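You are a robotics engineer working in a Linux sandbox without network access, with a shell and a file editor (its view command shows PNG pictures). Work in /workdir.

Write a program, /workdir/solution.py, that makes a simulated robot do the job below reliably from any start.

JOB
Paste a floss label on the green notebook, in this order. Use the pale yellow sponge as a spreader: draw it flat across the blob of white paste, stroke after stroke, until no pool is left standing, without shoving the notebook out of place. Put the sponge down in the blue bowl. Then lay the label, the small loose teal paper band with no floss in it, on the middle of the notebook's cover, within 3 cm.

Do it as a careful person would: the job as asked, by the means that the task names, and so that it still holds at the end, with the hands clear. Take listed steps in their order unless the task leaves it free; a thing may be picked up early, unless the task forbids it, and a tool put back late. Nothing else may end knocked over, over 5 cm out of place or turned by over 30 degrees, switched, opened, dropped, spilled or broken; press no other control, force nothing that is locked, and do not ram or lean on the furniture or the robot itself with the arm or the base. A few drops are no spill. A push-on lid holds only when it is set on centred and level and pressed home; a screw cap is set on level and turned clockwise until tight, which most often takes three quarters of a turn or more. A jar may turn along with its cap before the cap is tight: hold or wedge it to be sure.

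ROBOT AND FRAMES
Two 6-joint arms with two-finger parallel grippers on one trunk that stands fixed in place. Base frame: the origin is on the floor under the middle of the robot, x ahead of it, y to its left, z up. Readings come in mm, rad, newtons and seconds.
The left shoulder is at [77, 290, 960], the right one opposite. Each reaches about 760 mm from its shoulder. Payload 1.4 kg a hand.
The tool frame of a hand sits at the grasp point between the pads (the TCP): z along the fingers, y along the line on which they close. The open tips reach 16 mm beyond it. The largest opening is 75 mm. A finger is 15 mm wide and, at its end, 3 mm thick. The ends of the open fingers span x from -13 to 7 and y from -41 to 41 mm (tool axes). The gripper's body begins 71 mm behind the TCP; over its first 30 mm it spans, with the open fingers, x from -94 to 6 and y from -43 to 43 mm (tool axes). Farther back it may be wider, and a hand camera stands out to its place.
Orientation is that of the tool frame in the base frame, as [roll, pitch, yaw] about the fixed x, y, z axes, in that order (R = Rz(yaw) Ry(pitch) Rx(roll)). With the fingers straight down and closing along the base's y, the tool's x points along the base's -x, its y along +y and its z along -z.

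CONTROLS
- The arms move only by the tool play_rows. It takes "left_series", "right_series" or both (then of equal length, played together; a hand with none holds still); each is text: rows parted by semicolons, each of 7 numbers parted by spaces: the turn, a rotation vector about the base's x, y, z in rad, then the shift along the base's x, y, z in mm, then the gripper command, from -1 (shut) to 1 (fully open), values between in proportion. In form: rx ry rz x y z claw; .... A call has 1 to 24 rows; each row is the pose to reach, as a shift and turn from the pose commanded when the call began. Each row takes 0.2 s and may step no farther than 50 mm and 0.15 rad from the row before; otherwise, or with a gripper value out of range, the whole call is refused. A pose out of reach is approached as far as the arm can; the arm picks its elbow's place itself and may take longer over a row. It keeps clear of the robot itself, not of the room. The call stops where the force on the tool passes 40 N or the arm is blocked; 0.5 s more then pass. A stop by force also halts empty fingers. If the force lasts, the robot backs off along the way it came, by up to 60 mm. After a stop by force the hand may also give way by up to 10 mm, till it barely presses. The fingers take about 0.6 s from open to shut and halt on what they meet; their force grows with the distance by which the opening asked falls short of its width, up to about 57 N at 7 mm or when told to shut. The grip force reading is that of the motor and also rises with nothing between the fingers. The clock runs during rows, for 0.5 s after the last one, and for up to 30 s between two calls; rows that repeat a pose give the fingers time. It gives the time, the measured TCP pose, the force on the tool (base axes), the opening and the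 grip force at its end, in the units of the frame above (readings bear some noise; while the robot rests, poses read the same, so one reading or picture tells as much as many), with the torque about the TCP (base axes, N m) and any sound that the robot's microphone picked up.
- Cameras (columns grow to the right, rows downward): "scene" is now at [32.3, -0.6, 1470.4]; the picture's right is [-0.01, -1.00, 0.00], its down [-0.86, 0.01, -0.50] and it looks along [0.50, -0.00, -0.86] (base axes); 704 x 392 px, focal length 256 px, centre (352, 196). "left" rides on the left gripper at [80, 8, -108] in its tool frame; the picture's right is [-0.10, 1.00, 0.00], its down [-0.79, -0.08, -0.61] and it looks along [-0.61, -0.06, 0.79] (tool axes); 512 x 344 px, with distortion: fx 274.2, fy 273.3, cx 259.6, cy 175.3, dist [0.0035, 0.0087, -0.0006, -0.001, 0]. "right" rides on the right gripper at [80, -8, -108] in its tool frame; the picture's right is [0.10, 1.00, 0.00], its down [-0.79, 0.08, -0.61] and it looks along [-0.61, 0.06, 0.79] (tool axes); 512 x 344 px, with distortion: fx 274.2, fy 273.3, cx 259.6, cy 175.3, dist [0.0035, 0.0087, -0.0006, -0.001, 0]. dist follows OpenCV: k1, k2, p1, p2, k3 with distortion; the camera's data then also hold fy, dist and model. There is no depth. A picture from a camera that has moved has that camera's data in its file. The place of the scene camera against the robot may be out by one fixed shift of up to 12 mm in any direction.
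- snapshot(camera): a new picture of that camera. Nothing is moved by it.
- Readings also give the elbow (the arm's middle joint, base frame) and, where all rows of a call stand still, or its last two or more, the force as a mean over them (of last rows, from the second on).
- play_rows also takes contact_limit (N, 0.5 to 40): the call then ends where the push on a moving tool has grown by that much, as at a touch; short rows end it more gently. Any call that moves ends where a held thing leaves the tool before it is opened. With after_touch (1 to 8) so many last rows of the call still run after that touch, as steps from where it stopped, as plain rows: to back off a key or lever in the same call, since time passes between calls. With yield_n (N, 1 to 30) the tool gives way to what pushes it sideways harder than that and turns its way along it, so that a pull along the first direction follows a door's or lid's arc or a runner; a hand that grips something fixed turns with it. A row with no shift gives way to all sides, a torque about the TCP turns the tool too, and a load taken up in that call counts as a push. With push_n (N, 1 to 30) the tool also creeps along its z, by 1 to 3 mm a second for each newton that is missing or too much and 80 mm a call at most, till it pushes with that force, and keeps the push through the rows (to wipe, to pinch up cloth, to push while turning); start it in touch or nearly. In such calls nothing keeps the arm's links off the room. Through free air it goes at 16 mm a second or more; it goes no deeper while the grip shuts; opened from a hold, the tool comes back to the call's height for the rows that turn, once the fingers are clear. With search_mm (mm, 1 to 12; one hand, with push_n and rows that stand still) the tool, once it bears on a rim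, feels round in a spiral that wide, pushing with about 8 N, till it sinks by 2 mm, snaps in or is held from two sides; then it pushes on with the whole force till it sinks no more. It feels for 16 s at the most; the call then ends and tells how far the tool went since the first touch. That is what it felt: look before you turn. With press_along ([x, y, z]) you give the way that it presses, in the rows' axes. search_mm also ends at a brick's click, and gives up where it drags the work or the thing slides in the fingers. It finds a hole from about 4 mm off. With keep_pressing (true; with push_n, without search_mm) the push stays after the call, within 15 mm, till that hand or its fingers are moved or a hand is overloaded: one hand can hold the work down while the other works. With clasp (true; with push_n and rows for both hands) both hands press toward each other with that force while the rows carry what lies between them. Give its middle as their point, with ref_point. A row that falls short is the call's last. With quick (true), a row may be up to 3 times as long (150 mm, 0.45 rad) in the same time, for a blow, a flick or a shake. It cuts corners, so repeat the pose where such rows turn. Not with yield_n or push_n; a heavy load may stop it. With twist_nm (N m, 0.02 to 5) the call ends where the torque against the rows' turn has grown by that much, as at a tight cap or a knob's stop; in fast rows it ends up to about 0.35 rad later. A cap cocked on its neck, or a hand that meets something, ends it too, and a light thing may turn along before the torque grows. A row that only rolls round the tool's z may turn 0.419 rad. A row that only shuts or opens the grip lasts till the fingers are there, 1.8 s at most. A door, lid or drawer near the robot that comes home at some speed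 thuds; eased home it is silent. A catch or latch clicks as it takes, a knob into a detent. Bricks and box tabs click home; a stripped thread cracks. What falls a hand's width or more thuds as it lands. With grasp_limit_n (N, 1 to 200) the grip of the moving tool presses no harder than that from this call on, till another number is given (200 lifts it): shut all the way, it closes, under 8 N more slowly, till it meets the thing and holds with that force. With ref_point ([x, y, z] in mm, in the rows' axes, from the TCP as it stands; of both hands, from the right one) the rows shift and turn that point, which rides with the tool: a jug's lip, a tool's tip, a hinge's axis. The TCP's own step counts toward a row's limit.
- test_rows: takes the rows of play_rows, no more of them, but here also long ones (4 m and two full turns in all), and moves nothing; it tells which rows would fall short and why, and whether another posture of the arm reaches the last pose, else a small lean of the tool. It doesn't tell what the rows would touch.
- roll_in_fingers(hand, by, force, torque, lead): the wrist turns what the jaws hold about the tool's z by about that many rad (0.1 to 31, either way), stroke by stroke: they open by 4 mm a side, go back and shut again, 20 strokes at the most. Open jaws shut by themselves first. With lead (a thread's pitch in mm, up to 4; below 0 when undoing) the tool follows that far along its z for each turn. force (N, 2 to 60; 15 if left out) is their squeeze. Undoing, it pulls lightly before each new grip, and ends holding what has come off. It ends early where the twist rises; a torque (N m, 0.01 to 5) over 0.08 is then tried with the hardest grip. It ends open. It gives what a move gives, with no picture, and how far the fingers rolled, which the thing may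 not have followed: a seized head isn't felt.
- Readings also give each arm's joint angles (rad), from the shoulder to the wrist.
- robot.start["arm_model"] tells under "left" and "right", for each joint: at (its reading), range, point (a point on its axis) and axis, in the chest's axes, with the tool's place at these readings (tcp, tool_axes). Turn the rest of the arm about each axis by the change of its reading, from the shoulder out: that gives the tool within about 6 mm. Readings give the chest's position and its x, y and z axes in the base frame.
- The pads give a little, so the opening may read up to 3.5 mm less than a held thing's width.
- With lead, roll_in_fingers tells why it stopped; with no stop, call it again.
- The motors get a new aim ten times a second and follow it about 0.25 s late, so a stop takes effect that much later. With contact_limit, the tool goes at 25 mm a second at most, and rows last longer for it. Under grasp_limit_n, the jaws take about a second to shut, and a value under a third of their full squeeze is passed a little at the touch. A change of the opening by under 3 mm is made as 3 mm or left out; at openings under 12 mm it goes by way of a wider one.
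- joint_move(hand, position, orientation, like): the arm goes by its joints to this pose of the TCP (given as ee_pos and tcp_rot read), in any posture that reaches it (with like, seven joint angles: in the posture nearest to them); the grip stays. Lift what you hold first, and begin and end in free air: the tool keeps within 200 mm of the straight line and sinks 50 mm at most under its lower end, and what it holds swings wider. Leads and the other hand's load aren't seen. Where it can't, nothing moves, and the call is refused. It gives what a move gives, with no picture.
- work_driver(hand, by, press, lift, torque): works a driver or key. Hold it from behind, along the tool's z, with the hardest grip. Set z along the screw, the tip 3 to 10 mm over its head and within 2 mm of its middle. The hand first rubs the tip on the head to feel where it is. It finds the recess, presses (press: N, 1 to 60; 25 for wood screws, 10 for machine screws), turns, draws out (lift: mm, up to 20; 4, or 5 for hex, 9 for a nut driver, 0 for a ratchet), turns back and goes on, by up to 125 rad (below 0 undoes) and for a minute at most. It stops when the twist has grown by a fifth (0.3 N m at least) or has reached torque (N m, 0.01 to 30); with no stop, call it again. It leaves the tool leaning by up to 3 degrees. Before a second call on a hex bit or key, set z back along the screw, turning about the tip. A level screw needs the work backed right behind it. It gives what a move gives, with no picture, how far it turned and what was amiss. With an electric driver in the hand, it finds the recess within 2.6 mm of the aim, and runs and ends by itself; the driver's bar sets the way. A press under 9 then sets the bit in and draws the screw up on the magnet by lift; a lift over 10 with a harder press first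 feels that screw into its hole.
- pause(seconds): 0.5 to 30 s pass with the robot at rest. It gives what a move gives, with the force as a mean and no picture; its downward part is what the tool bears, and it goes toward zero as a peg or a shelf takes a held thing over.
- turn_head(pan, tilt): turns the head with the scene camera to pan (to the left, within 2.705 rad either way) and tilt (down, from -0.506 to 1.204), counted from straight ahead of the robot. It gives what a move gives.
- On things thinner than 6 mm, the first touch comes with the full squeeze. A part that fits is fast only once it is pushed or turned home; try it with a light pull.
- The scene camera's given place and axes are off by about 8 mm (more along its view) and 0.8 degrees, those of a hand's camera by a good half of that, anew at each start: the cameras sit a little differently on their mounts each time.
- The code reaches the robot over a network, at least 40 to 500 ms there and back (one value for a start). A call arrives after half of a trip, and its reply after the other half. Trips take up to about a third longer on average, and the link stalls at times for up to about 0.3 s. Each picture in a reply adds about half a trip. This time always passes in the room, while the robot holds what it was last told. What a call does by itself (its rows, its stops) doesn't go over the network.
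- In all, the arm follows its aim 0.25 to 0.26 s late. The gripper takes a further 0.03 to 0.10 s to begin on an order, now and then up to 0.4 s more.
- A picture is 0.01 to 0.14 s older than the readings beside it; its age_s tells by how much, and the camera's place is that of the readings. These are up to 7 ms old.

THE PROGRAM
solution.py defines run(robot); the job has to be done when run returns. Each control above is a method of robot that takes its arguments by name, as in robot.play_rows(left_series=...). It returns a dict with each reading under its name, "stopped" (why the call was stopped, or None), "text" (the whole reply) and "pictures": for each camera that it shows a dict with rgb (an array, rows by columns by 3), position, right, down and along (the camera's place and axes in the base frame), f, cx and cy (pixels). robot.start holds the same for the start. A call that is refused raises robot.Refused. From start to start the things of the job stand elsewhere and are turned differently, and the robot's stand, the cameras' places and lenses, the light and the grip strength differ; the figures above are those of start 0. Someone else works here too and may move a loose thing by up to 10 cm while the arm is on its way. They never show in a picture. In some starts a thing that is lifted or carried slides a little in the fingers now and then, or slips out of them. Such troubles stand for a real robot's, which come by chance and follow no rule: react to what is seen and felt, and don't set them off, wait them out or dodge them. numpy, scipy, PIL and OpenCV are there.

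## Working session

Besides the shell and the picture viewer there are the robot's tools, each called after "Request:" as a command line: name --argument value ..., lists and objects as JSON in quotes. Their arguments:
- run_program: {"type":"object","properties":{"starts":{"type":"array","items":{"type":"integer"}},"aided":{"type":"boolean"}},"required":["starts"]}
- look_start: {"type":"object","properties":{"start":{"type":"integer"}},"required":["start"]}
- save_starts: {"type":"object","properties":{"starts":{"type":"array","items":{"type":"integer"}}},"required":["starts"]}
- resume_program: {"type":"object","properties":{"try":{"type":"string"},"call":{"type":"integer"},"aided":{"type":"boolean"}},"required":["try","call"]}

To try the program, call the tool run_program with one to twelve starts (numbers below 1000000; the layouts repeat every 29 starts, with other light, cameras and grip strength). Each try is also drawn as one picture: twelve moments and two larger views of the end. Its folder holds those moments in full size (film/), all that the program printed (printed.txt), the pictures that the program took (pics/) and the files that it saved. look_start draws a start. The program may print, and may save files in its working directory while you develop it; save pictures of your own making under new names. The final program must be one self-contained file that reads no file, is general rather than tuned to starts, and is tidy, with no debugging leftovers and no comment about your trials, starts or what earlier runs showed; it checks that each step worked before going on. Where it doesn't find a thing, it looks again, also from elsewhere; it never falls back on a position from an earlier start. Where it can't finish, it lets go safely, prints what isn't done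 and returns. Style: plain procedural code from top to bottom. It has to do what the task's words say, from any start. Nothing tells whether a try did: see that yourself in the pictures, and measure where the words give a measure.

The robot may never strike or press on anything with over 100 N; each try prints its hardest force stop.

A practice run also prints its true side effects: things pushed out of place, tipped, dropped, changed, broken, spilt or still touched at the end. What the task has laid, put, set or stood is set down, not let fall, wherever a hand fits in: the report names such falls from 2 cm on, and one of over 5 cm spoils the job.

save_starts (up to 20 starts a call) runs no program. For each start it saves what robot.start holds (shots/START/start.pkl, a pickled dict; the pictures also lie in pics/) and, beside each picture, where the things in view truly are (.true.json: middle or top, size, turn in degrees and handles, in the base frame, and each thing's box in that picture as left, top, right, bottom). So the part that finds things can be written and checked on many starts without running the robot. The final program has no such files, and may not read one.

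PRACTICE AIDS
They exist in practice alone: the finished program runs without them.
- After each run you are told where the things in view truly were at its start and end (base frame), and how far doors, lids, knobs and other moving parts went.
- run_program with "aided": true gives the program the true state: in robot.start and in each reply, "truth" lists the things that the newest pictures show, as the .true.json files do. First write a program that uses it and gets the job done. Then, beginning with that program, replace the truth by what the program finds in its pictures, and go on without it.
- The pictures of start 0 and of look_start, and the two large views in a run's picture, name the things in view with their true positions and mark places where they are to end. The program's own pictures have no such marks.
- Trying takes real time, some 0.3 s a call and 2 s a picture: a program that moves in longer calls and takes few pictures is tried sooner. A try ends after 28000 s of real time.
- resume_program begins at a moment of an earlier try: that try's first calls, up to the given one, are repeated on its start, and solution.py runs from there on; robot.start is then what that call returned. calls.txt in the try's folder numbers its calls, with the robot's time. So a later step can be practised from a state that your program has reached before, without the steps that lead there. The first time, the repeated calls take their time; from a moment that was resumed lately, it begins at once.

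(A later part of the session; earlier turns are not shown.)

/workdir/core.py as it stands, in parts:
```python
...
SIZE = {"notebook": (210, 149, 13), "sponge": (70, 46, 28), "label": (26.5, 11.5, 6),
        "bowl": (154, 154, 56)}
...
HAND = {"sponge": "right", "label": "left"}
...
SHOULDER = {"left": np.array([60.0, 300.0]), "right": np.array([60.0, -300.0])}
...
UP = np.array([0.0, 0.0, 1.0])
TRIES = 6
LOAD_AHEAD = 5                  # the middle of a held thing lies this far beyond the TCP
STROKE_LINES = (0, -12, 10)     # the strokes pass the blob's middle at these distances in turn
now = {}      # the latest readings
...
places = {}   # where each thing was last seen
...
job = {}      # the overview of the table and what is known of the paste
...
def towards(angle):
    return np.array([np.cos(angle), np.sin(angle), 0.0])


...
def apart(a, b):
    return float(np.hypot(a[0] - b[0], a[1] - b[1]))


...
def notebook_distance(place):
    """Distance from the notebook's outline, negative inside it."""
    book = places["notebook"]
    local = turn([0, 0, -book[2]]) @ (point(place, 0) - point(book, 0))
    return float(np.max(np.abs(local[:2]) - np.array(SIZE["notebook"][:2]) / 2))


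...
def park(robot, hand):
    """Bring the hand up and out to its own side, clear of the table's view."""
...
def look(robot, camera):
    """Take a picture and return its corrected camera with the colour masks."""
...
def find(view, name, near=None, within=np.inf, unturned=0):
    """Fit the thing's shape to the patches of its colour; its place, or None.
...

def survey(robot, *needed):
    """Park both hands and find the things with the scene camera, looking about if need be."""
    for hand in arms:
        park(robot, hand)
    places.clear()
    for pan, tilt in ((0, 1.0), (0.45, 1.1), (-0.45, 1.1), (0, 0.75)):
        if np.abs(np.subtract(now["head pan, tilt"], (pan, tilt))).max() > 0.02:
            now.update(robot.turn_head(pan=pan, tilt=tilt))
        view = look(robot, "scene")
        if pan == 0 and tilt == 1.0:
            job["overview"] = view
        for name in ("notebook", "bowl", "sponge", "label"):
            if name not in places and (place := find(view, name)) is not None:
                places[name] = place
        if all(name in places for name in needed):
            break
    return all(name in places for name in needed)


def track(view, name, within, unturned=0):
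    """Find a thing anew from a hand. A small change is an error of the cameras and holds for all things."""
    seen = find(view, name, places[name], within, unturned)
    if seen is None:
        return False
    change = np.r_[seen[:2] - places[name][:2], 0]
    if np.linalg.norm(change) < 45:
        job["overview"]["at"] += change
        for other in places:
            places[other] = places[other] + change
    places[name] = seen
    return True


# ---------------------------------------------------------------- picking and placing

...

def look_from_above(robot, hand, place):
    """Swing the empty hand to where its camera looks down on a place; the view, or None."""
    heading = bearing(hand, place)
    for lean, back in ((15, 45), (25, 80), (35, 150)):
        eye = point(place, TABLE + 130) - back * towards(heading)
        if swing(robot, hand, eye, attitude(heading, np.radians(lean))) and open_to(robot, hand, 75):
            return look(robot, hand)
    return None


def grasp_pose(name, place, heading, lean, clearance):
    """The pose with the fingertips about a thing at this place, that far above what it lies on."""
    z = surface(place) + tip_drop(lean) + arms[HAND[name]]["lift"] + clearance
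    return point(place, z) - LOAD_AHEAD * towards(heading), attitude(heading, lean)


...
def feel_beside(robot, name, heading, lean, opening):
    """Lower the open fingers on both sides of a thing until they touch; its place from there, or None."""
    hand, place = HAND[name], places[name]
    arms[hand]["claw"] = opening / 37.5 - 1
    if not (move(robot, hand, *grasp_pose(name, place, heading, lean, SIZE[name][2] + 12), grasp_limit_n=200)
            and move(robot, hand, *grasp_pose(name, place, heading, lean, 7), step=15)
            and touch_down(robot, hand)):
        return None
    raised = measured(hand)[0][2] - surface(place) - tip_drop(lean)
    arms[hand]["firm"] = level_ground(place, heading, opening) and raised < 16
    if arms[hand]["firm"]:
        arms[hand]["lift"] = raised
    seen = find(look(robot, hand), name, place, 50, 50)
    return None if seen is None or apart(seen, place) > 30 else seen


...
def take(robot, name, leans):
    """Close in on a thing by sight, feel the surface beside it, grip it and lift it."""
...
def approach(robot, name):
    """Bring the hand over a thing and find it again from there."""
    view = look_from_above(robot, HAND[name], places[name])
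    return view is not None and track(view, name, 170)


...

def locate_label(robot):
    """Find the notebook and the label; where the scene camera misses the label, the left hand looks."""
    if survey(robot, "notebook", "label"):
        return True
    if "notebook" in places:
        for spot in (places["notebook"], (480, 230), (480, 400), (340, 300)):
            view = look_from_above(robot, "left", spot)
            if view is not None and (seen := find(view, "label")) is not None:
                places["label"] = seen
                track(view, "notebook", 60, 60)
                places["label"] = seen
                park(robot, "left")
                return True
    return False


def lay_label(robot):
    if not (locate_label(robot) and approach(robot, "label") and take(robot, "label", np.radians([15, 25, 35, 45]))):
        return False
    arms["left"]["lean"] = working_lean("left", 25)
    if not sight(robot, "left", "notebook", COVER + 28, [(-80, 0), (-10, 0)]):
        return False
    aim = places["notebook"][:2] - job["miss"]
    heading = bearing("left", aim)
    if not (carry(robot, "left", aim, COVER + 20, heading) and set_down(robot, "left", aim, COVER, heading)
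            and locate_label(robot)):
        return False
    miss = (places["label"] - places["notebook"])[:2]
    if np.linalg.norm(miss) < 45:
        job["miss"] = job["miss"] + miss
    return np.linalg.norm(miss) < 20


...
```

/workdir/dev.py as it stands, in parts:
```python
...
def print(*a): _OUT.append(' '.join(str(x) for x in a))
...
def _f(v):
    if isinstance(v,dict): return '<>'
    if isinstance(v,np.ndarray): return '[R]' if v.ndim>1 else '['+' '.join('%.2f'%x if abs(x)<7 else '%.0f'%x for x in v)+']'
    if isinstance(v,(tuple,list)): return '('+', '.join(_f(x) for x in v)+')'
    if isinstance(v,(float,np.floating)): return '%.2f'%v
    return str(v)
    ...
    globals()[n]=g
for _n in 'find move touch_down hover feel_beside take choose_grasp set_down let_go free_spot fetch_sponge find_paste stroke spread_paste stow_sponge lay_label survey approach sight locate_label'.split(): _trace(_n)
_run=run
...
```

View /tmp/a.png

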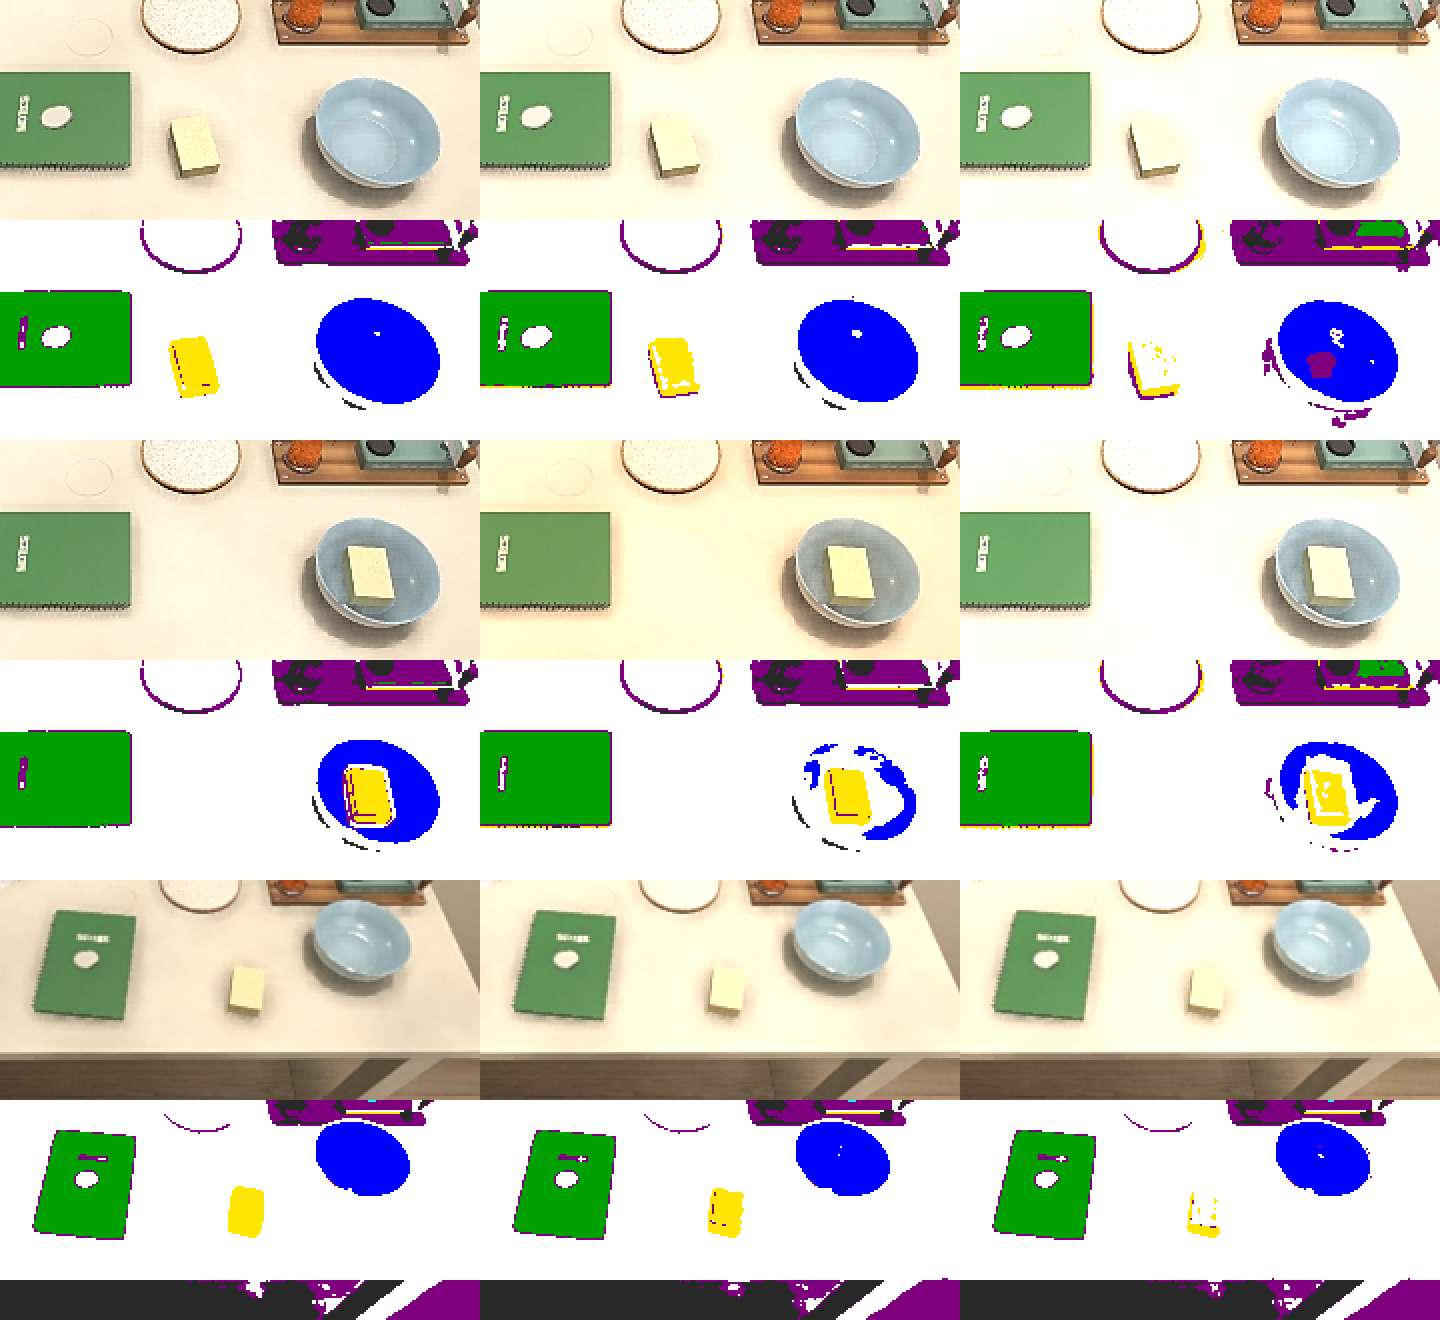

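```bash
cd /workdir && grep -n "snap14" -A32 runs/020_start66/trace.txt | cut -c1-220; python rep.py runs/020_start66 14 15 17 19
```

```text
208:  #117 snap14 left
209-find label [304 401 1.50] 130 35 -> [304 405 1.49] 
210-hover label [0.26 0.44 0.61 0.79] -> (0.28, 0.26, 46) 
211-    #118 play t146 [297.9, 401.3, 793.2] F[-0.1, -1.3, 1.6] gap 46.0/0.1  
212-      move left [299 403 795] [R] -> True  err [-0.90 -2.10 -2.10]
213-    #119 play t147 [296.4, 401.4, 781.9] F[0.2, -0.4, 2.6] gap 46.0/0.1  
214-      move left [299 403 784] [R] -> True  err [-2.40 -2.00 -2.40]
215-    #120 play t148 [297.0, 401.7, 778.6] F[0.5, -1.1, 3.2] gap 46.0/0.0  
216-    #121 play t149 [296.6, 401.9, 776.9] F[0.8, -0.3, 2.7] gap 46.0/0.0  
217-    #122 play t151 [296.6, 401.9, 776.9] F[-1.0, -1.3, 7.2] gap 46.0/0.0  
218-    #123 play t152 [296.6, 401.9, 776.8] F[-3.0, -2.1, 11.6] gap 46.0/0.0  
219-touch_down left -> True 
220-  #124 snap15 left
221-find label [304 405 1.49] 50 50 -> [303 408 1.50] 
222-feel_beside label 0.28 0.26 46 -> [303 408 1.50] 
223-    #125 play t153 [296.8, 401.6, 776.9] F[-0.3, 0.2, 0.5] gap 46.0/0.1  
224-    #126 play t157 [296.6, 401.7, 776.9] F[0.4, 0.1, -0.8] gap 0.0/23.1  
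225-    #127 play t158 [296.6, 401.7, 776.9] F[-0.1, -0.3, 0.2] gap 0.0/22.9  
226-    #128 play t160 [299.3, 402.5, 814.3] F[1.3, 0.2, -2.7] gap 0.0/23.3  
227-      move left [297 402 812] [R] -> False  err [2.70 0.80 2.40]
228-take label [0.26 0.44 0.61 0.79] -> False  lift -0.5 mounts ([4.30 -2.57 -5.00], [4.59 -2.97 -5.20])
229-lay_label -> False 
230-    #129 play t161 [299.3, 402.3, 814.3] F[0.1, 0.8, -0.5] gap 0.0/23.2  
231-    #130 play t162 [299.2, 402.7, 814.3] F[0.2, -1.6, 0.5] gap 41.8/0.1  
232-    #131 play t164 [298.9, 402.1, 850.9] F[-0.3, -0.5, -1.9] gap 41.8/0.0  
233-      move left [299 403 849] [R] -> True  err [-0.30 -0.60 1.60]
234-let_go left -> None 
235-    #132 play t165 [298.7, 401.3, 901.6] F[-2.3, -3.0, -2.5] gap 41.8/0.0  
236-      move left [299 402 900] [R] -> True  err [-0.20 -0.80 1.60]
237-    #133 join t167 [133.2, 558.3, 959.0] F[0.9, -0.2, -0.5] gap 41.8/0.0  
238-  #134 snap16 scene
239-find notebook -> [453 48 1.57] 
240-find bowl -> [376 -370 1.32] 
```

View /tmp/a.png

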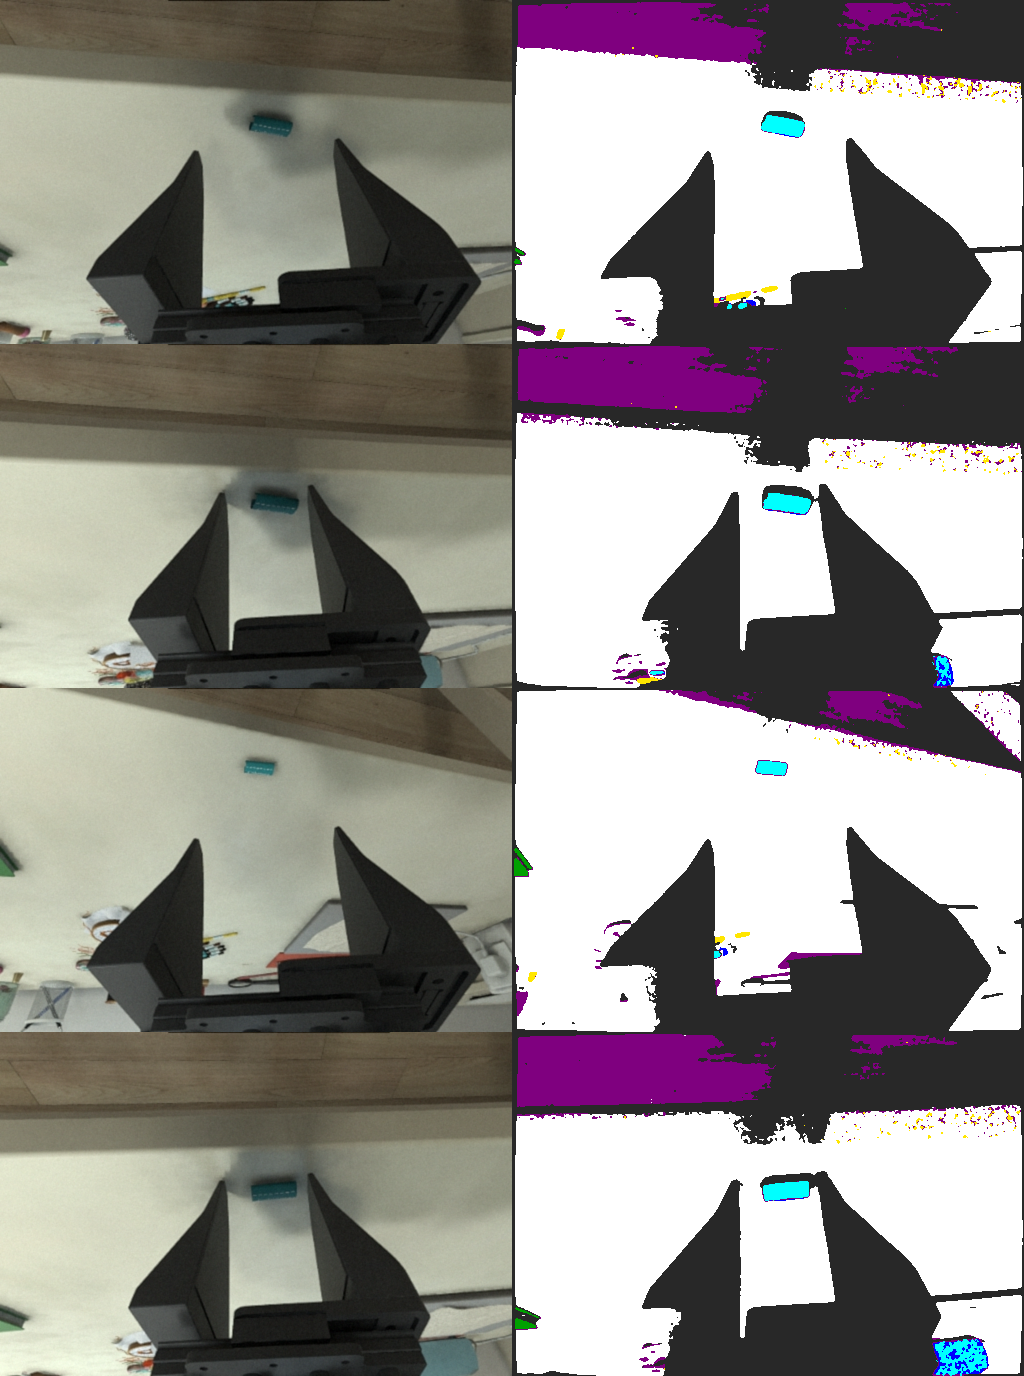

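```bash
cd /workdir && cat > /tmp/t5.py <<'E'
import glob,re,numpy as np
rows=[]
for run in sorted(glob.glob('runs/01[4-9]*')+glob.glob('runs/02*')):
    try: T=open(run+'/trace.txt').read().split('\n')
    except: continue
    pos=None
    for i,l in enumerate(T):
        m=re.search(r'play t\d+ \[(.*?)\]',l)
        if m: pos=np.array(m.group(1).split(','),float)
        m=re.match(r'feel_beside label (\S+) (\S+) (\S+) -> \[(.*?)\]',l)
        if m:
            h,lean,op=map(float,m.groups()[:3]); p=np.array(m.group(4).split(),float)
            nxt=T[i+1:i+9]
            if any('touch_down' in x for x in nxt[:8]) and not any('take label' in x for x in nxt): continue
            gaps=[re.search(r'gap (\S+)',x).group(1) for x in nxt if 'gap' in x][1:5]
            d=p[:2]-pos[:2]
            rows.append((d@[np.cos(h),np.sin(h)],d@[-np.sin(h),np.cos(h)],lean,op,((p[2]-h)%np.pi-np.pi/2),run[5:],gaps))
for r in sorted(rows): print('%5.1f %5.1f lean %.2f open %d skew %5.2f'%r[:5],r[5],r[6])
E
python /tmp/t5.py; cat dev_label.py
```

```text
 -0.6  -2.9 lean 0.26 open 46 skew -0.03 020_start60 ['46.0/0.1', '46.0/0.0', '46.0/0.1', '46.0/0.2']
  1.0  -1.2 lean 0.26 open 46 skew -0.03 017_start38 ['26.0/6.1', '26.0/6.0', '26.0/5.8', '26.0/5.7']
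  1.1  -0.1 lean 0.26 open 46 skew  0.03 017_start12 ['26.1/5.6', '26.1/5.6', '26.1/5.4', '26.1/6.0']
  2.1  -1.4 lean 0.26 open 46 skew -0.02 017_start31 ['26.0/5.7', '26.0/5.7', '26.0/5.8', '26.0/5.4']
  2.3   2.5 lean 0.26 open 46 skew  0.03 017_start32 ['25.8/5.0', '25.8/5.7', '25.8/5.6', '25.8/5.6']
  2.6   0.4 lean 0.26 open 46 skew  0.07 019_start42 ['25.8/10.1', '25.8/9.9', '25.8/10.2', '25.8/10.8']
  2.7  -0.9 lean 0.26 open 46 skew -0.00 016_start11 ['26.0/5.6', '26.0/5.3', '26.0/6.2', '26.0/6.1']
  3.4   2.3 lean 0.26 open 46 skew  0.05 017_start16 ['25.7/5.0', '25.7/4.8', '25.7/4.7', '25.7/4.9']
  3.5  -0.2 lean 0.26 open 46 skew -0.03 020_start60 ['26.1/5.4', '26.1/5.6', '26.1/5.5', '26.1/5.4']
  3.6   0.4 lean 0.26 open 46 skew  0.01 016_start11 ['26.0/4.8', '26.0/4.8', '26.0/4.0', '26.0/4.5']
  3.7  -0.8 lean 0.26 open 46 skew  0.03 016_start11 ['25.8/6.1', '25.8/5.6', '25.8/5.5', '25.8/6.1']
  3.9   1.5 lean 0.26 open 46 skew -0.02 019_start40 ['26.0/5.6', '26.0/5.4', '26.0/5.5', '26.0/5.5']
  4.0   2.6 lean 0.26 open 46 skew  0.01 020_start61 ['26.0/4.9', '26.0/5.3', '26.0/5.1', '26.0/5.4']
  4.4  -0.6 lean 0.26 open 46 skew -0.00 020_start65 ['25.8/10.0', '25.8/10.3', '25.8/10.3', '25.8/10.3']
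  4.4  -0.5 lean 0.26 open 46 skew -0.02 020_start63 ['25.8/6.7', '25.8/6.6', '25.8/6.9', '25.8/6.8']
  4.6  -1.7 lean 0.26 open 46 skew -0.03 016_start6 ['26.0/5.7', '26.0/5.9', '26.0/5.4', '26.0/5.6']
  4.6   0.0 lean 0.26 open 46 skew  0.01 019_start40 ['26.0/7.1', '26.0/6.3', '26.0/6.4', '26.0/6.6']
  4.6  -0.6 lean 0.26 open 46 skew -0.01 017_start36 ['26.0/5.4', '26.0/5.7', '26.0/5.7', '26.0/6.1']
  4.7   0.1 lean 0.26 open 46 skew -0.00 020_start69 ['26.1/5.8', '26.1/6.4', '25.9/5.5', '25.9/5.5']
  5.0  -0.5 lean 0.26 open 46 skew -0.01 017_start34 ['25.7/11.1', '25.7/10.4', '25.7/11.7', '25.7/10.9']
  5.2  -4.6 lean 0.26 open 46 skew -0.03 016_start19 ['25.9/5.8', '25.9/6.0', '25.9/6.1', '25.9/5.1']
  5.3  -0.1 lean 0.26 open 46 skew  0.02 016_start19 ['25.7/10.3', '25.7/9.6', '25.7/9.3', '25.7/9.4']
  5.3   0.6 lean 0.26 open 46 skew  0.02 019_start48 ['25.9/5.4', '25.9/5.7', '25.9/5.9', '25.9/5.7']
  5.4   1.3 lean 0.26 open 46 skew  0.02 016_start19 ['25.7/9.2', '25.7/8.9', '25.7/9.0', '25.7/8.8']
  5.5  -0.0 lean 0.26 open 46 skew -0.03 020_start58 ['25.9/6.8', '25.9/6.8', '25.9/6.9', '25.9/7.3']
  5.5  -1.4 lean 0.26 open 46 skew -0.07 019_start48 ['25.9/5.6', '25.9/5.5', '25.9/5.6', '25.9/5.4']
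  5.5  -1.6 lean 0.26 open 46 skew -0.12 019_start47 ['25.8/4.7', '25.8/4.4', '25.8/4.9', '25.8/4.7']
  5.6   0.8 lean 0.26 open 46 skew -0.02 016_start6 ['26.0/7.0', '26.0/7.2', '26.0/6.9', '26.0/7.3']
  5.6   4.3 lean 0.26 open 46 skew  0.03 017_start37 ['25.7/6.8', '25.7/6.4', '25.7/6.4', '25.7/7.2']
  5.8  -0.4 lean 0.26 open 46 skew -0.01 017_start29 ['25.8/6.7', '25.8/7.0', '25.8/6.6', '25.8/6.3']
  5.9  -2.3 lean 0.26 open 46 skew -0.04 019_start44 ['25.9/5.4', '25.9/5.2', '25.9/5.4', '25.9/5.8']
  6.0   2.3 lean 0.26 open 46 skew  0.03 016_start8 ['25.8/5.4', '25.8/5.6', '25.8/5.3', '25.8/5.3']
  6.0   1.3 lean 0.26 open 46 skew  0.03 020_start62 ['25.8/6.8', '25.8/6.8', '25.8/7.2', '25.8/6.0']
  6.1   4.4 lean 0.26 open 46 skew  0.03 020_start66 ['25.8/5.7', '25.8/5.8', '25.8/5.7', '25.8/5.2']
  6.2   1.3 lean 0.26 open 46 skew  0.04 017_start33 ['25.7/5.9', '25.7/6.7', '25.7/6.8', '25.7/7.0']
  6.6  -1.6 lean 0.26 open 46 skew  0.01 016_start19 ['25.9/5.4', '25.9/5.4', '25.9/5.3', '25.9/5.5']
  6.6  -1.2 lean 0.26 open 46 skew -0.01 019_start47 ['25.8/6.1', '25.8/6.0', '25.8/5.9', '25.8/5.6']
  6.7  -0.4 lean 0.26 open 46 skew  0.02 019_start39 ['25.8/4.6', '25.8/5.0', '25.8/5.3', '25.8/5.1']
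  6.9  -0.1 lean 0.26 open 46 skew  0.03 019_start44 ['25.9/6.4', '25.9/6.1', '25.9/6.2', '25.9/6.8']
  7.1  -0.9 lean 0.26 open 46 skew -0.02 020_start68 ['25.7/6.2', '25.7/7.0', '26.0/6.7', '26.0/6.2']
  7.2  -0.1 lean 0.44 open 46 skew -0.03 019_start43 ['25.7/8.8', '25.7/9.5', '25.7/9.4', '25.7/9.6']
  7.2   3.0 lean 0.26 open 46 skew  0.01 019_start42 ['25.8/7.1', '25.8/7.0', '25.8/7.0', '25.8/6.4']
  7.2   2.5 lean 0.26 open 46 skew  0.01 016_start8 ['25.8/7.1', '25.8/7.1', '25.8/7.4', '25.8/6.9']
  7.3   1.5 lean 0.26 open 46 skew  0.02 017_start35 ['25.8/6.9', '25.8/7.1', '25.8/6.9', '25.8/6.7']
  7.7   0.5 lean 0.26 open 46 skew -0.02 016_start6 ['26.0/6.3', '26.0/6.6', '26.0/6.9', '26.0/6.3']
  7.8   4.1 lean 0.26 open 46 skew -0.35 020_start66 ['0.0/23.1', '0.0/22.9', '0.0/23.3', '0.0/23.2']
  8.1   1.6 lean 0.26 open 46 skew  0.06 020_start64 ['25.7/11.4', '25.7/12.4', '25.7/11.3', '25.7/12.1']
  8.3   2.2 lean 0.26 open 46 skew -0.00 016_start8 ['25.8/6.7', '25.8/6.8', '25.8/7.0', '25.8/6.5']
  8.3  -1.2 lean 0.26 open 46 skew -0.01 017_start30 ['25.8/6.8', '25.8/7.2', '25.8/6.5', '25.8/7.2']
  8.4   0.5 lean 0.26 open 46 skew -0.02 019_start39 ['25.8/6.1', '25.8/6.9', '25.8/6.5', '25.8/6.3']
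  8.4   0.1 lean 0.26 open 46 skew -0.00 020_start59 ['25.9/5.2', '25.9/5.5', '25.9/5.2', '25.9/5.1']
  8.7   0.2 lean 0.26 open 46 skew -0.01 019_start43 ['25.7/10.0', '25.7/10.2', '25.7/10.5', '25.7/9.4']
  9.4   0.4 lean 0.26 open 46 skew  0.05 016_start6 ['26.0/4.6', '26.0/4.6', '26.0/4.1', '26.0/5.0']
  9.6   2.3 lean 0.26 open 46 skew -0.00 017_start30 ['45.9/0.1', '45.9/0.0', '45.9/0.0', '45.9/0.0']
 10.2   0.8 lean 0.26 open 46 skew  0.03 016_start8 ['25.8/6.4', '25.8/6.4', '25.8/6.5', '25.8/5.9']
 11.4   2.3 lean 0.26 open 46 skew -0.01 016_start6 ['46.0/0.1', '46.0/0.0', '46.0/0.0', '45.8/0.1']
 13.3   2.2 lean 0.26 open 46 skew  0.05 020_start64 ['46.0/0.1', '46.0/0.1', '46.0/0.0', '46.0/0.1']
 15.5   2.6 lean 0.26 open 46 skew  0.05 017_start35 ['46.1/0.0', '46.1/0.0', '46.1/0.1', '46.1/0.1']
 15.6   3.1 lean 0.26 open 46 skew  0.03 016_start6 ['46.0/0.1', '46.0/0.0', '46.0/0.1', '46.0/0.1']

def _run(robot):
    now.update(robot.start)
    for hand in ("left", "right"):
        arms[hand] = {"model": robot.start["arm_model"][hand], "aim": measured(hand), "claw": 1,
                      "load": None, "mounts": [], "lift": 0.0}
    job.update(miss=np.zeros(2), strokes=0)
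    if not locate_label(robot): return
    home=places['label'].copy()
    for k in range(4):
        if not ((k==0 or locate_label(robot)) and approach(robot,'label')): break
        ok=take(robot, "label", np.radians([15, 25, 35, 45]))
        _print('grip',ok,now['left_finger_gap'],now['left_gripper_force'],end=' ; ')
        if ok:
            look(robot,'left'); arms['left']['lean']=working_lean('left',25)
            h=bearing('left',home)+[0.7,-0.7,0,0.3][k]
            if carry(robot,'left',home,COVER+20,h) and set_down(robot,'left',home,TABLE,h): continue
        let_go(robot,'left')
```

```bash
cd /workdir && cat jumps.py; python jumps.py runs/020* 2>&1 | tail -20
```

```text
import rep, core, numpy as np, sys
for run in sys.argv[1:]:
    L=rep.load(run); last={}; out=[]
    for i,e in enumerate(L):
        for n,t in e[4].items():
            c=t['centre']
            if n in last and core.apart(c,last[n])>(15 if n in core.HAND else 3): out.append('%d:%s%s->%s'%(i,n[0],np.int32(last[n][:2]),np.int32(c)))
            last[n]=c
    print(run[5:],' '.join(out).replace('  ',' '))
020_start58 
020_start59 
020_start60 
020_start61 
020_start62 
020_start63 
020_start64 
020_start65 
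020_start66 
020_start67 
020_start68 
020_start69 
```

```bash
cd /workdir && cat > shifts.py <<'E'
import sys,re,numpy as np
for run in sys.argv[1:]:
    out=[]
    for l in open(run+'/trace.txt'):
        m=re.match(r'find (\w+) \[(.*?)\] .*-> (None|\[(.*?)\])',l)
        if m:
            if m.group(3)=='None': out.append(m.group(1)+':None'); continue
            d=np.array(m.group(4).split(),float)[:2]-np.array(m.group(2).split(),float)[:2]
            if np.hypot(*d)>35: out.append('%s:%s'%(m.group(1),d.astype(int)))
        if 'STOPPED' in l: out.append(l[l.index('STOPPED'):][:90])
        if 'sound' in l or 'hear' in l: out.append(l.strip()[-80:])
    print(run[5:],out)
E
python shifts.py runs/020*
```

```text
020_start58 []
020_start59 []
020_start60 ['STOPPED stopped in row 4 (right hand): the force on the tool passed its limit at 40 N (the']
020_start61 []
020_start62 []
020_start63 []
020_start64 ['label:[-36  -1]']
020_start65 []
020_start66 []
020_start67 ['sponge:None', 'sponge:None', 'sponge:None', 'sponge:None', 'sponge:None', 'sponge:None']
020_start68 []
020_start69 ['bowl:None']
```

```bash
cd /workdir && python - <<'E'
s=open('core.py').read()
# move look_from_above in front of survey, give survey a hand fallback
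lfa=s[s.index('def look_from_above'):s.index('def grasp_pose')]
s=s.replace(lfa,'')
old=s[s.index('def survey'):s.index('def track')]
trk=s[s.index('def track'):s.index('# ---------------------------------------------------------------- picking')]
new='''def search_by_hand(robot, name):
    """Look for a thing with a hand camera, over the middle of the table and that hand's side of it."""
    hand = HAND.get(name, "right")
    side = np.sign(SHOULDER[hand][1])
    for spot in ((490, 50), (480, 230 * side), (480, 400 * side), (340, 300 * side)):
        view = look_from_above(robot, hand, spot)
        if view is not None and (seen := find(view, name)) is not None:
            if "notebook" in places:
                track(view, "notebook", 60, 60)
            places[name] = seen
            break
    park(robot, hand)


def survey(robot, *needed):
    """Park both hands and find the things anew, looking about with the head and the hands if need be."""
    for hand in arms:
        park(robot, hand)
    places.clear()
    for pan, tilt in HEAD_VIEWS:
        if np.abs(np.subtract(now["head pan, tilt"], (pan, tilt))).max() > 0.02:
            now.update(robot.turn_head(pan=pan, tilt=tilt))
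        view = look(robot, "scene")
        if (pan, tilt) == HEAD_VIEWS[0]:
            job["overview"] = view
        for name in ("notebook", "bowl", "sponge", "label"):
            if name not in places and (place := find(view, name)) is not None:
                places[name] = place
        if all(name in places for name in needed):
            break
    for name in needed:
        if name not in places:
            search_by_hand(robot, name)
    return all(name in places for name in needed)


'''
s=s.replace(old+trk, trk+lfa+new)
s=s.replace('''TRIES = 6
''','''HEAD_VIEWS = ((0, 1.0), (0.45, 1.1), (-0.45, 1.1), (0, 0.75))
TRIES = 6
''')
loc=s[s.index('def locate_label'):s.index('def lay_label')]
s=s.replace(loc,'')
s=s.replace('''    if not (locate_label(robot) and approach(robot, "label") and take(robot, "label", np.radians([15, 25, 35, 45]))):''','''    if not (survey(robot, "notebook", "label") and approach(robot, "label")
            and take(robot, "label", np.radians([15, 25, 35, 45]))):''')
s=s.replace('''            and locate_label(robot)):''','''            and survey(robot, "notebook", "label")):''')
s=s.replace('''    """Bring the hand over a thing and find it again from there."""
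    view = look_from_above(robot, HAND[name], places[name])
    return view is not None and track(view, name, 170)
''','''    """Bring the hand over a thing and find it again from there, or else from nearby."""
    for offset in ((0, 0, 0), (-50, 0, 0), (40, 40, 0)):
        view = look_from_above(robot, HAND[name], places[name] + offset)
        if view is not None and track(view, name, 170):
            return True
    return False
''')
s=s.replace('''grasp_pose(name, place, heading, lean, 7), step=15)''','''grasp_pose(name, place, heading, lean, 11), step=10)''')
open('core.py','w').write(s)
d=open('dev.py').read().replace(" sight locate_label'"," sight search_by_hand'")
open('dev.py','w').write(d)
E
cat > dev_move.py <<'E'

# staged "someone moved it": the belief is put off by up to 10 cm at the moment the arm sets out
_rng=[None]; _done=set()
def _off(robot,key,name):
    if _rng[0] is None: _rng[0]=np.random.default_rng(int(abs(robot.start['left_ee_pos'][0]*1000+robot.start['right_ee_pos'][1]*10)))
    if key in _done: return
    _done.add(key)
    for _ in range(200):
        d=_rng[0].uniform(50,100)*towards(_rng[0].uniform(0,6.283))+[0,0,_rng[0].uniform(-.4,.4)]
        p=places[name]+d
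        if not (300<p[0]<570): continue
        if name in HAND and (notebook_distance(p)<SIZE[name][0]*.6 or apart(p,places['bowl'])<125): continue
        break
    print('STAGED MOVE',key,_f(d)); places[name]=p
    if name=='notebook' and 'blob' in job: pass
_approach=approach; _sight=sight; _hover=hover; _fb=feel_beside
def approach(robot,name):
    if _rng[0] is None: _rng[0]=np.random.default_rng(int(abs(robot.start['left_ee_pos'][0]*1000+robot.start['right_ee_pos'][1]*10)))
    if _rng[0].random()<.4: _off(robot,('thing',name),name)
    return _approach(robot,name)
def hover(robot,name,leans):
    _off(robot,('thing',name),name)
    return _hover(robot,name,leans)
def sight(robot,hand,name,z,viewpoints):
    if (hand,name)!=('right','notebook') or job['strokes']>=_rng[0].integers(2): _off(robot,(hand,name),name)
    return _sight(robot,hand,name,z,viewpoints)
E
cat core.py dev.py dev_move.py > solution.py; python -m pyflakes core.py 2>/dev/null; python -c "import core"; sed -n 1,60p core.py | tail -30
```

```text
TRIES = 6
LOAD_AHEAD = 5                  # the middle of a held thing lies this far beyond the TCP
STROKE_LINES = (0, -12, 10)     # the strokes pass the blob's middle at these distances in turn

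now = {}      # the latest readings
arms = {}     # per hand: commanded pose, gripper command, camera and height corrections, load
places = {}   # where each thing was last seen
tints = {}    # per camera: samples of the table's tint
job = {}      # the overview of the table and what is known of the paste


# ---------------------------------------------------------------- geometry

def turn(vector):
    return Rotation.from_rotvec(vector).as_matrix()


def towards(angle):
    return np.array([np.cos(angle), np.sin(angle), 0.0])


def wrap(angle, period=np.pi):
    return (angle + period / 2) % period - period / 2


def point(place, z):
    return np.array([place[0], place[1], z])


def apart(a, b):
```

Request:
run_program --starts '[67,70,71,72,73,74,75,76]' --aided true

```text
start 67: the program ran to its end; ended at 189 s after 162 calls; force stops 0; side effects: none; picture: runs/021_start67/film.png
truly, at the start (base frame, mm): dabbing sponge middle [367.0, -119.0, 774.0]; water bowl top [428.0, -388.0, 765.0], turned 7.0 degrees; empty skein band middle [465.0, 315.0, 763.0], turned 10.0 degrees; pattern notebook middle [490.0, 50.0, 766.0], turned 0.0 degrees; water bowl middle [428.0, -388.0, 788.0], turned 7.0 degrees
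truly, at the end (base frame, mm): dabbing sponge middle [435.0, -390.0, 779.0]; water bowl top [428.0, -388.0, 765.0], turned 7.0 degrees; empty skein band middle [495.0, 47.0, 776.0], turned 39.0 degrees; pattern notebook middle [490.0, 50.0, 766.0], turned 0.0 degrees; water bowl middle [428.0, -388.0, 788.0], turned 7.0 degrees
truly, parts that move: winder chuck turns from 0 (shut) to 360 (open) degrees: 0 at the start, 0 to 0 on the way, 0 at the end; winder crank turns from 0 (shut) to 360 (open) degrees: 0 at the start, 0 to 0 on the way, 0 at the end; hoop thumb screw turns from -360 (shut) to 360 (open) degrees: -0 at the start, -0 to -0 on the way, -0 at the end
free_spot [364 -115 2.37] 0.61 -> [364 -125]  | take label [0.26 0.44 0.61 0.79] -> False  lift 0.0 mounts ([-5.57 -4. | lay_label -> False  | Done: the paste is spread, the sponge is in the bowl and the label is  strokes 3

start 70: the program ran to its end; ended at 216 s after 147 calls; force stops 0; side effects: none; picture: runs/021_start70/film.png
truly, at the start (base frame, mm): dabbing sponge middle [371.0, -125.0, 774.0]; water bowl top [430.0, -363.0, 765.0], turned 98.0 degrees; empty skein band middle [491.0, 397.0, 763.0], turned -82.0 degrees; pattern notebook middle [440.0, 50.0, 766.0], turned 0.0 degrees; water bowl middle [430.0, -363.0, 788.0], turned 98.0 degrees; practice hoop middle [640.0, -148.0, 765.0], turned -70.0 degrees; floss cone middle [615.0, -320.0, 824.0], turned -90.0 degrees
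truly, at the end (base frame, mm): dabbing sponge middle [435.0, -369.0, 779.0]; water bowl top [430.0, -365.0, 765.0], turned 98.0 degrees; empty skein band middle [443.0, 54.0, 776.0], turned -144.0 degrees; pattern notebook middle [440.0, 50.0, 766.0], turned 0.0 degrees; water bowl middle [430.0, -365.0, 788.0], turned 98.0 degrees
truly, parts that move: winder chuck turns from 0 (shut) to 360 (open) degrees: 0 at the start, 0 to 0 on the way, 0 at the end; winder crank turns from 0 (shut) to 360 (open) degrees: 0 at the start, 0 to 0 on the way, 0 at the end; hoop thumb screw turns from -360 (shut) to 360 (open) degrees: -0 at the start, -0 to -0 on the way, -0 at the end
free_spot [367 -110 2.20] 0.61 -> [367 -140]  | Done: the paste is spread, the sponge is in the bowl and the label is  strokes 3

start 71: the program ran to its end; ended at 166 s after 168 calls; force stops 0; side effects: none; picture: runs/021_start71/film.png
truly, at the start (base frame, mm): dabbing sponge middle [329.0, -161.0, 774.0]; water bowl top [390.0, -331.0, 765.0], turned -50.0 degrees; empty skein band middle [466.0, 430.0, 763.0], turned -168.0 degrees; pattern notebook middle [440.0, 50.0, 766.0], turned 0.0 degrees; water bowl middle [390.0, -331.0, 788.0], turned -50.0 degrees; practice hoop middle [640.0, -148.0, 765.0], turned -70.0 degrees; floss cone middle [615.0, -320.0, 824.0], turned -90.0 degrees
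truly, at the end (base frame, mm): dabbing sponge middle [398.0, -331.0, 779.0]; water bowl top [391.0, -331.0, 765.0], turned -50.0 degrees; empty skein band middle [432.0, 53.0, 776.0], turned -144.0 degrees; pattern notebook middle [440.0, 50.0, 766.0], turned 0.0 degrees; water bowl middle [391.0, -331.0, 788.0], turned -50.0 degrees
truly, parts that move: winder chuck turns from 0 (shut) to 360 (open) degrees: 0 at the start, 0 to 0 on the way, 0 at the end; winder crank turns from 0 (shut) to 360 (open) degrees: 0 at the start, 0 to 0 on the way, 0 at the end
free_spot [326 -159 2.35] 0.61 -> [356 -159]  | Done: the paste is spread, the sponge is in the bowl and the label is  strokes 3

start 72: the program ran to its end; ended at 162 s after 140 calls; force stops 0; side effects: none; picture: runs/021_start72/film.png
truly, at the start (base frame, mm): dabbing sponge middle [520.0, -177.0, 774.0]; water bowl top [510.0, -393.0, 765.0], turned -49.0 degrees; empty skein band middle [583.0, 138.0, 763.0], turned -160.0 degrees; pattern notebook middle [540.0, 0.0, 766.0], turned 0.0 degrees; water bowl middle [510.0, -393.0, 788.0], turned -49.0 degrees; floss cone middle [715.0, -370.0, 824.0], turned -90.0 degrees; practice hoop middle [740.0, -198.0, 765.0], turned -70.0 degrees
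truly, at the end (base frame, mm): dabbing sponge middle [506.0, -399.0, 779.0]; water bowl top [507.0, -395.0, 765.0], turned -46.0 degrees; empty skein band middle [530.0, -4.0, 776.0], turned -143.0 degrees; pattern notebook middle [540.0, 0.0, 766.0], turned 0.0 degrees
truly, parts that move: winder chuck turns from 0 (shut) to 360 (open) degrees: 0 at the start, 0 to 0 on the way, 0 at the end; winder crank turns from 0 (shut) to 360 (open) degrees: 0 at the start, 0 to 0 on the way, 0 at the end; hoop thumb screw turns from -360 (shut) to 360 (open) degrees: -0 at the start, -0 to -0 on the way, -0 at the end
Done: the paste is spread, the sponge is in the bowl and the label is  strokes 3

start 73: the program ran to its end; ended at 137 s after 112 calls; force stops 0; side effects: none; picture: runs/021_start73/film.png
truly, at the start (base frame, mm): dabbing sponge middle [417.0, -79.0, 774.0]; water bowl top [408.0, -316.0, 765.0], turned -116.0 degrees; empty skein band middle [336.0, 266.0, 763.0], turned -44.0 degrees; pattern notebook middle [440.0, 100.0, 766.0], turned 0.0 degrees; water bowl middle [408.0, -316.0, 788.0], turned -116.0 degrees; floss cone middle [615.0, -270.0, 824.0], turned -90.0 degrees; practice hoop middle [640.0, -98.0, 765.0], turned -70.0 degrees; winder chuck middle [615.0, -380.0, 806.0], turned to 0.0 degrees (shut 0.0, open 360.0)
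truly, at the end (base frame, mm): dabbing sponge middle [415.0, -319.0, 779.0]; water bowl top [409.0, -318.0, 765.0], turned -116.0 degrees; empty skein band middle [436.0, 99.0, 776.0], turned -134.0 degrees; pattern notebook middle [440.0, 100.0, 766.0], turned 0.0 degrees; water bowl middle [409.0, -318.0, 788.0], turned -116.0 degrees
truly, parts that move: winder chuck turns from 0 (shut) to 360 (open) degrees: 0 at the start, 0 to 0 on the way, 0 at the end; winder crank turns from 0 (shut) to 360 (open) degrees: 0 at the start, 0 to 0 on the way, 0 at the end; practice hoop screw turns from -360 (shut) to 0 (open) degrees: 0 at the start, 0 to 0 on the way, 0 at the end; hoop thumb screw turns from -360 (shut) to 360 (open) degrees: -0 at the start, -0 to -0 on the way, -0 at the end
Done: the paste is spread, the sponge is in the bowl and the label is  strokes 3

start 74: the program ran to its end; ended at 143 s after 112 calls; force stops 0; side effects: none; picture: runs/021_start74/film.png
truly, at the start (base frame, mm): dabbing sponge middle [474.0, -236.0, 774.0]; water bowl top [569.0, -396.0, 765.0], turned 138.0 degrees; empty skein band middle [416.0, 324.0, 763.0], turned 95.0 degrees; pattern notebook middle [540.0, 50.0, 766.0], turned 0.0 degrees; water bowl middle [569.0, -396.0, 788.0], turned 138.0 degrees
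truly, at the end (base frame, mm): dabbing sponge middle [571.0, -399.0, 779.0]; water bowl top [569.0, -396.0, 765.0], turned 138.0 degrees; empty skein band middle [551.0, 46.0, 776.0], turned 42.0 degrees; pattern notebook middle [540.0, 50.0, 766.0], turned 0.0 degrees
truly, parts that move: winder chuck turns from 0 (shut) to 360 (open) degrees: 0 at the start, 0 to 0 on the way, 0 at the end; winder crank turns from 0 (shut) to 360 (open) degrees: 0 at the start, 0 to 0 on the way, 0 at the end; hoop thumb screw turns from -360 (shut) to 360 (open) degrees: -0 at the start, -0 to -0 on the way, -0 at the end
Done: the paste is spread, the sponge is in the bowl and the label is  strokes 3

start 75: the program ran to its end; ended at 222 s after 182 calls; force stops 0; side effects: none; picture: runs/021_start75/film.png
truly, at the start (base frame, mm): dabbing sponge middle [423.0, -129.0, 774.0]; empty skein band middle [395.0, 211.0, 763.0], turned -19.0 degrees; pattern notebook middle [540.0, 50.0, 766.0], turned 0.0 degrees; water bowl middle [511.0, -332.0, 788.0], turned 74.0 degrees
truly, at the end (base frame, mm): dabbing sponge middle [518.0, -332.0, 779.0]; water bowl top [511.0, -332.0, 765.0], turned 74.0 degrees; empty skein band middle [547.0, 45.0, 776.0], turned 44.0 degrees; pattern notebook middle [540.0, 50.0, 766.0], turned 0.0 degrees
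truly, parts that move: winder chuck turns from 0 (shut) to 360 (open) degrees: 0 at the start, 0 to 0 on the way, 0 at the end; practice hoop screw turns from -360 (shut) to 0 (open) degrees: 0 at the start, 0 to 0 on the way, 0 at the end; winder crank turns from 0 (shut) to 360 (open) degrees: 0 at the start, 0 to 0 on the way, 0 at the end
free_spot [418 -116 2.61] 0.61 -> [418 -146]  | stroke [575 90 0.00] 1 -> False  | spread_paste -> False  | Done: the paste is spread, the sponge is in the bowl and the label is  strokes 3

start 76: the program ran to its end; ended at 173 s after 114 calls; force stops 0; side effects: none; picture: runs/021_start76/film.png
truly, at the start (base frame, mm): dabbing sponge middle [366.0, -111.0, 774.0]; water bowl top [500.0, -356.0, 765.0], turned 83.0 degrees; empty skein band middle [440.0, 343.0, 763.0], turned 133.0 degrees; pattern notebook middle [490.0, 50.0, 766.0], turned 0.0 degrees; water bowl middle [500.0, -356.0, 788.0], turned 83.0 degrees; floss cone middle [665.0, -320.0, 824.0], turned -90.0 degrees; practice hoop middle [690.0, -148.0, 765.0], turned -70.0 degrees
truly, at the end (base frame, mm): dabbing sponge middle [503.0, -356.0, 779.0]; water bowl top [500.0, -356.0, 765.0], turned 83.0 degrees; empty skein band middle [485.0, 53.0, 776.0], turned 37.0 degrees; pattern notebook middle [490.0, 50.0, 766.0], turned 0.0 degrees
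truly, parts that move: winder chuck turns from 0 (shut) to 360 (open) degrees: 0 at the start, 0 to 0 on the way, 0 at the end; practice hoop screw turns from -360 (shut) to 0 (open) degrees: 0 at the start, 0 to 0 on the way, 0 at the end; winder crank turns from 0 (shut) to 360 (open) degrees: 0 at the start, 0 to 0 on the way, 0 at the end
Done: the paste is spread, the sponge is in the bowl and the label is  strokes 3
```

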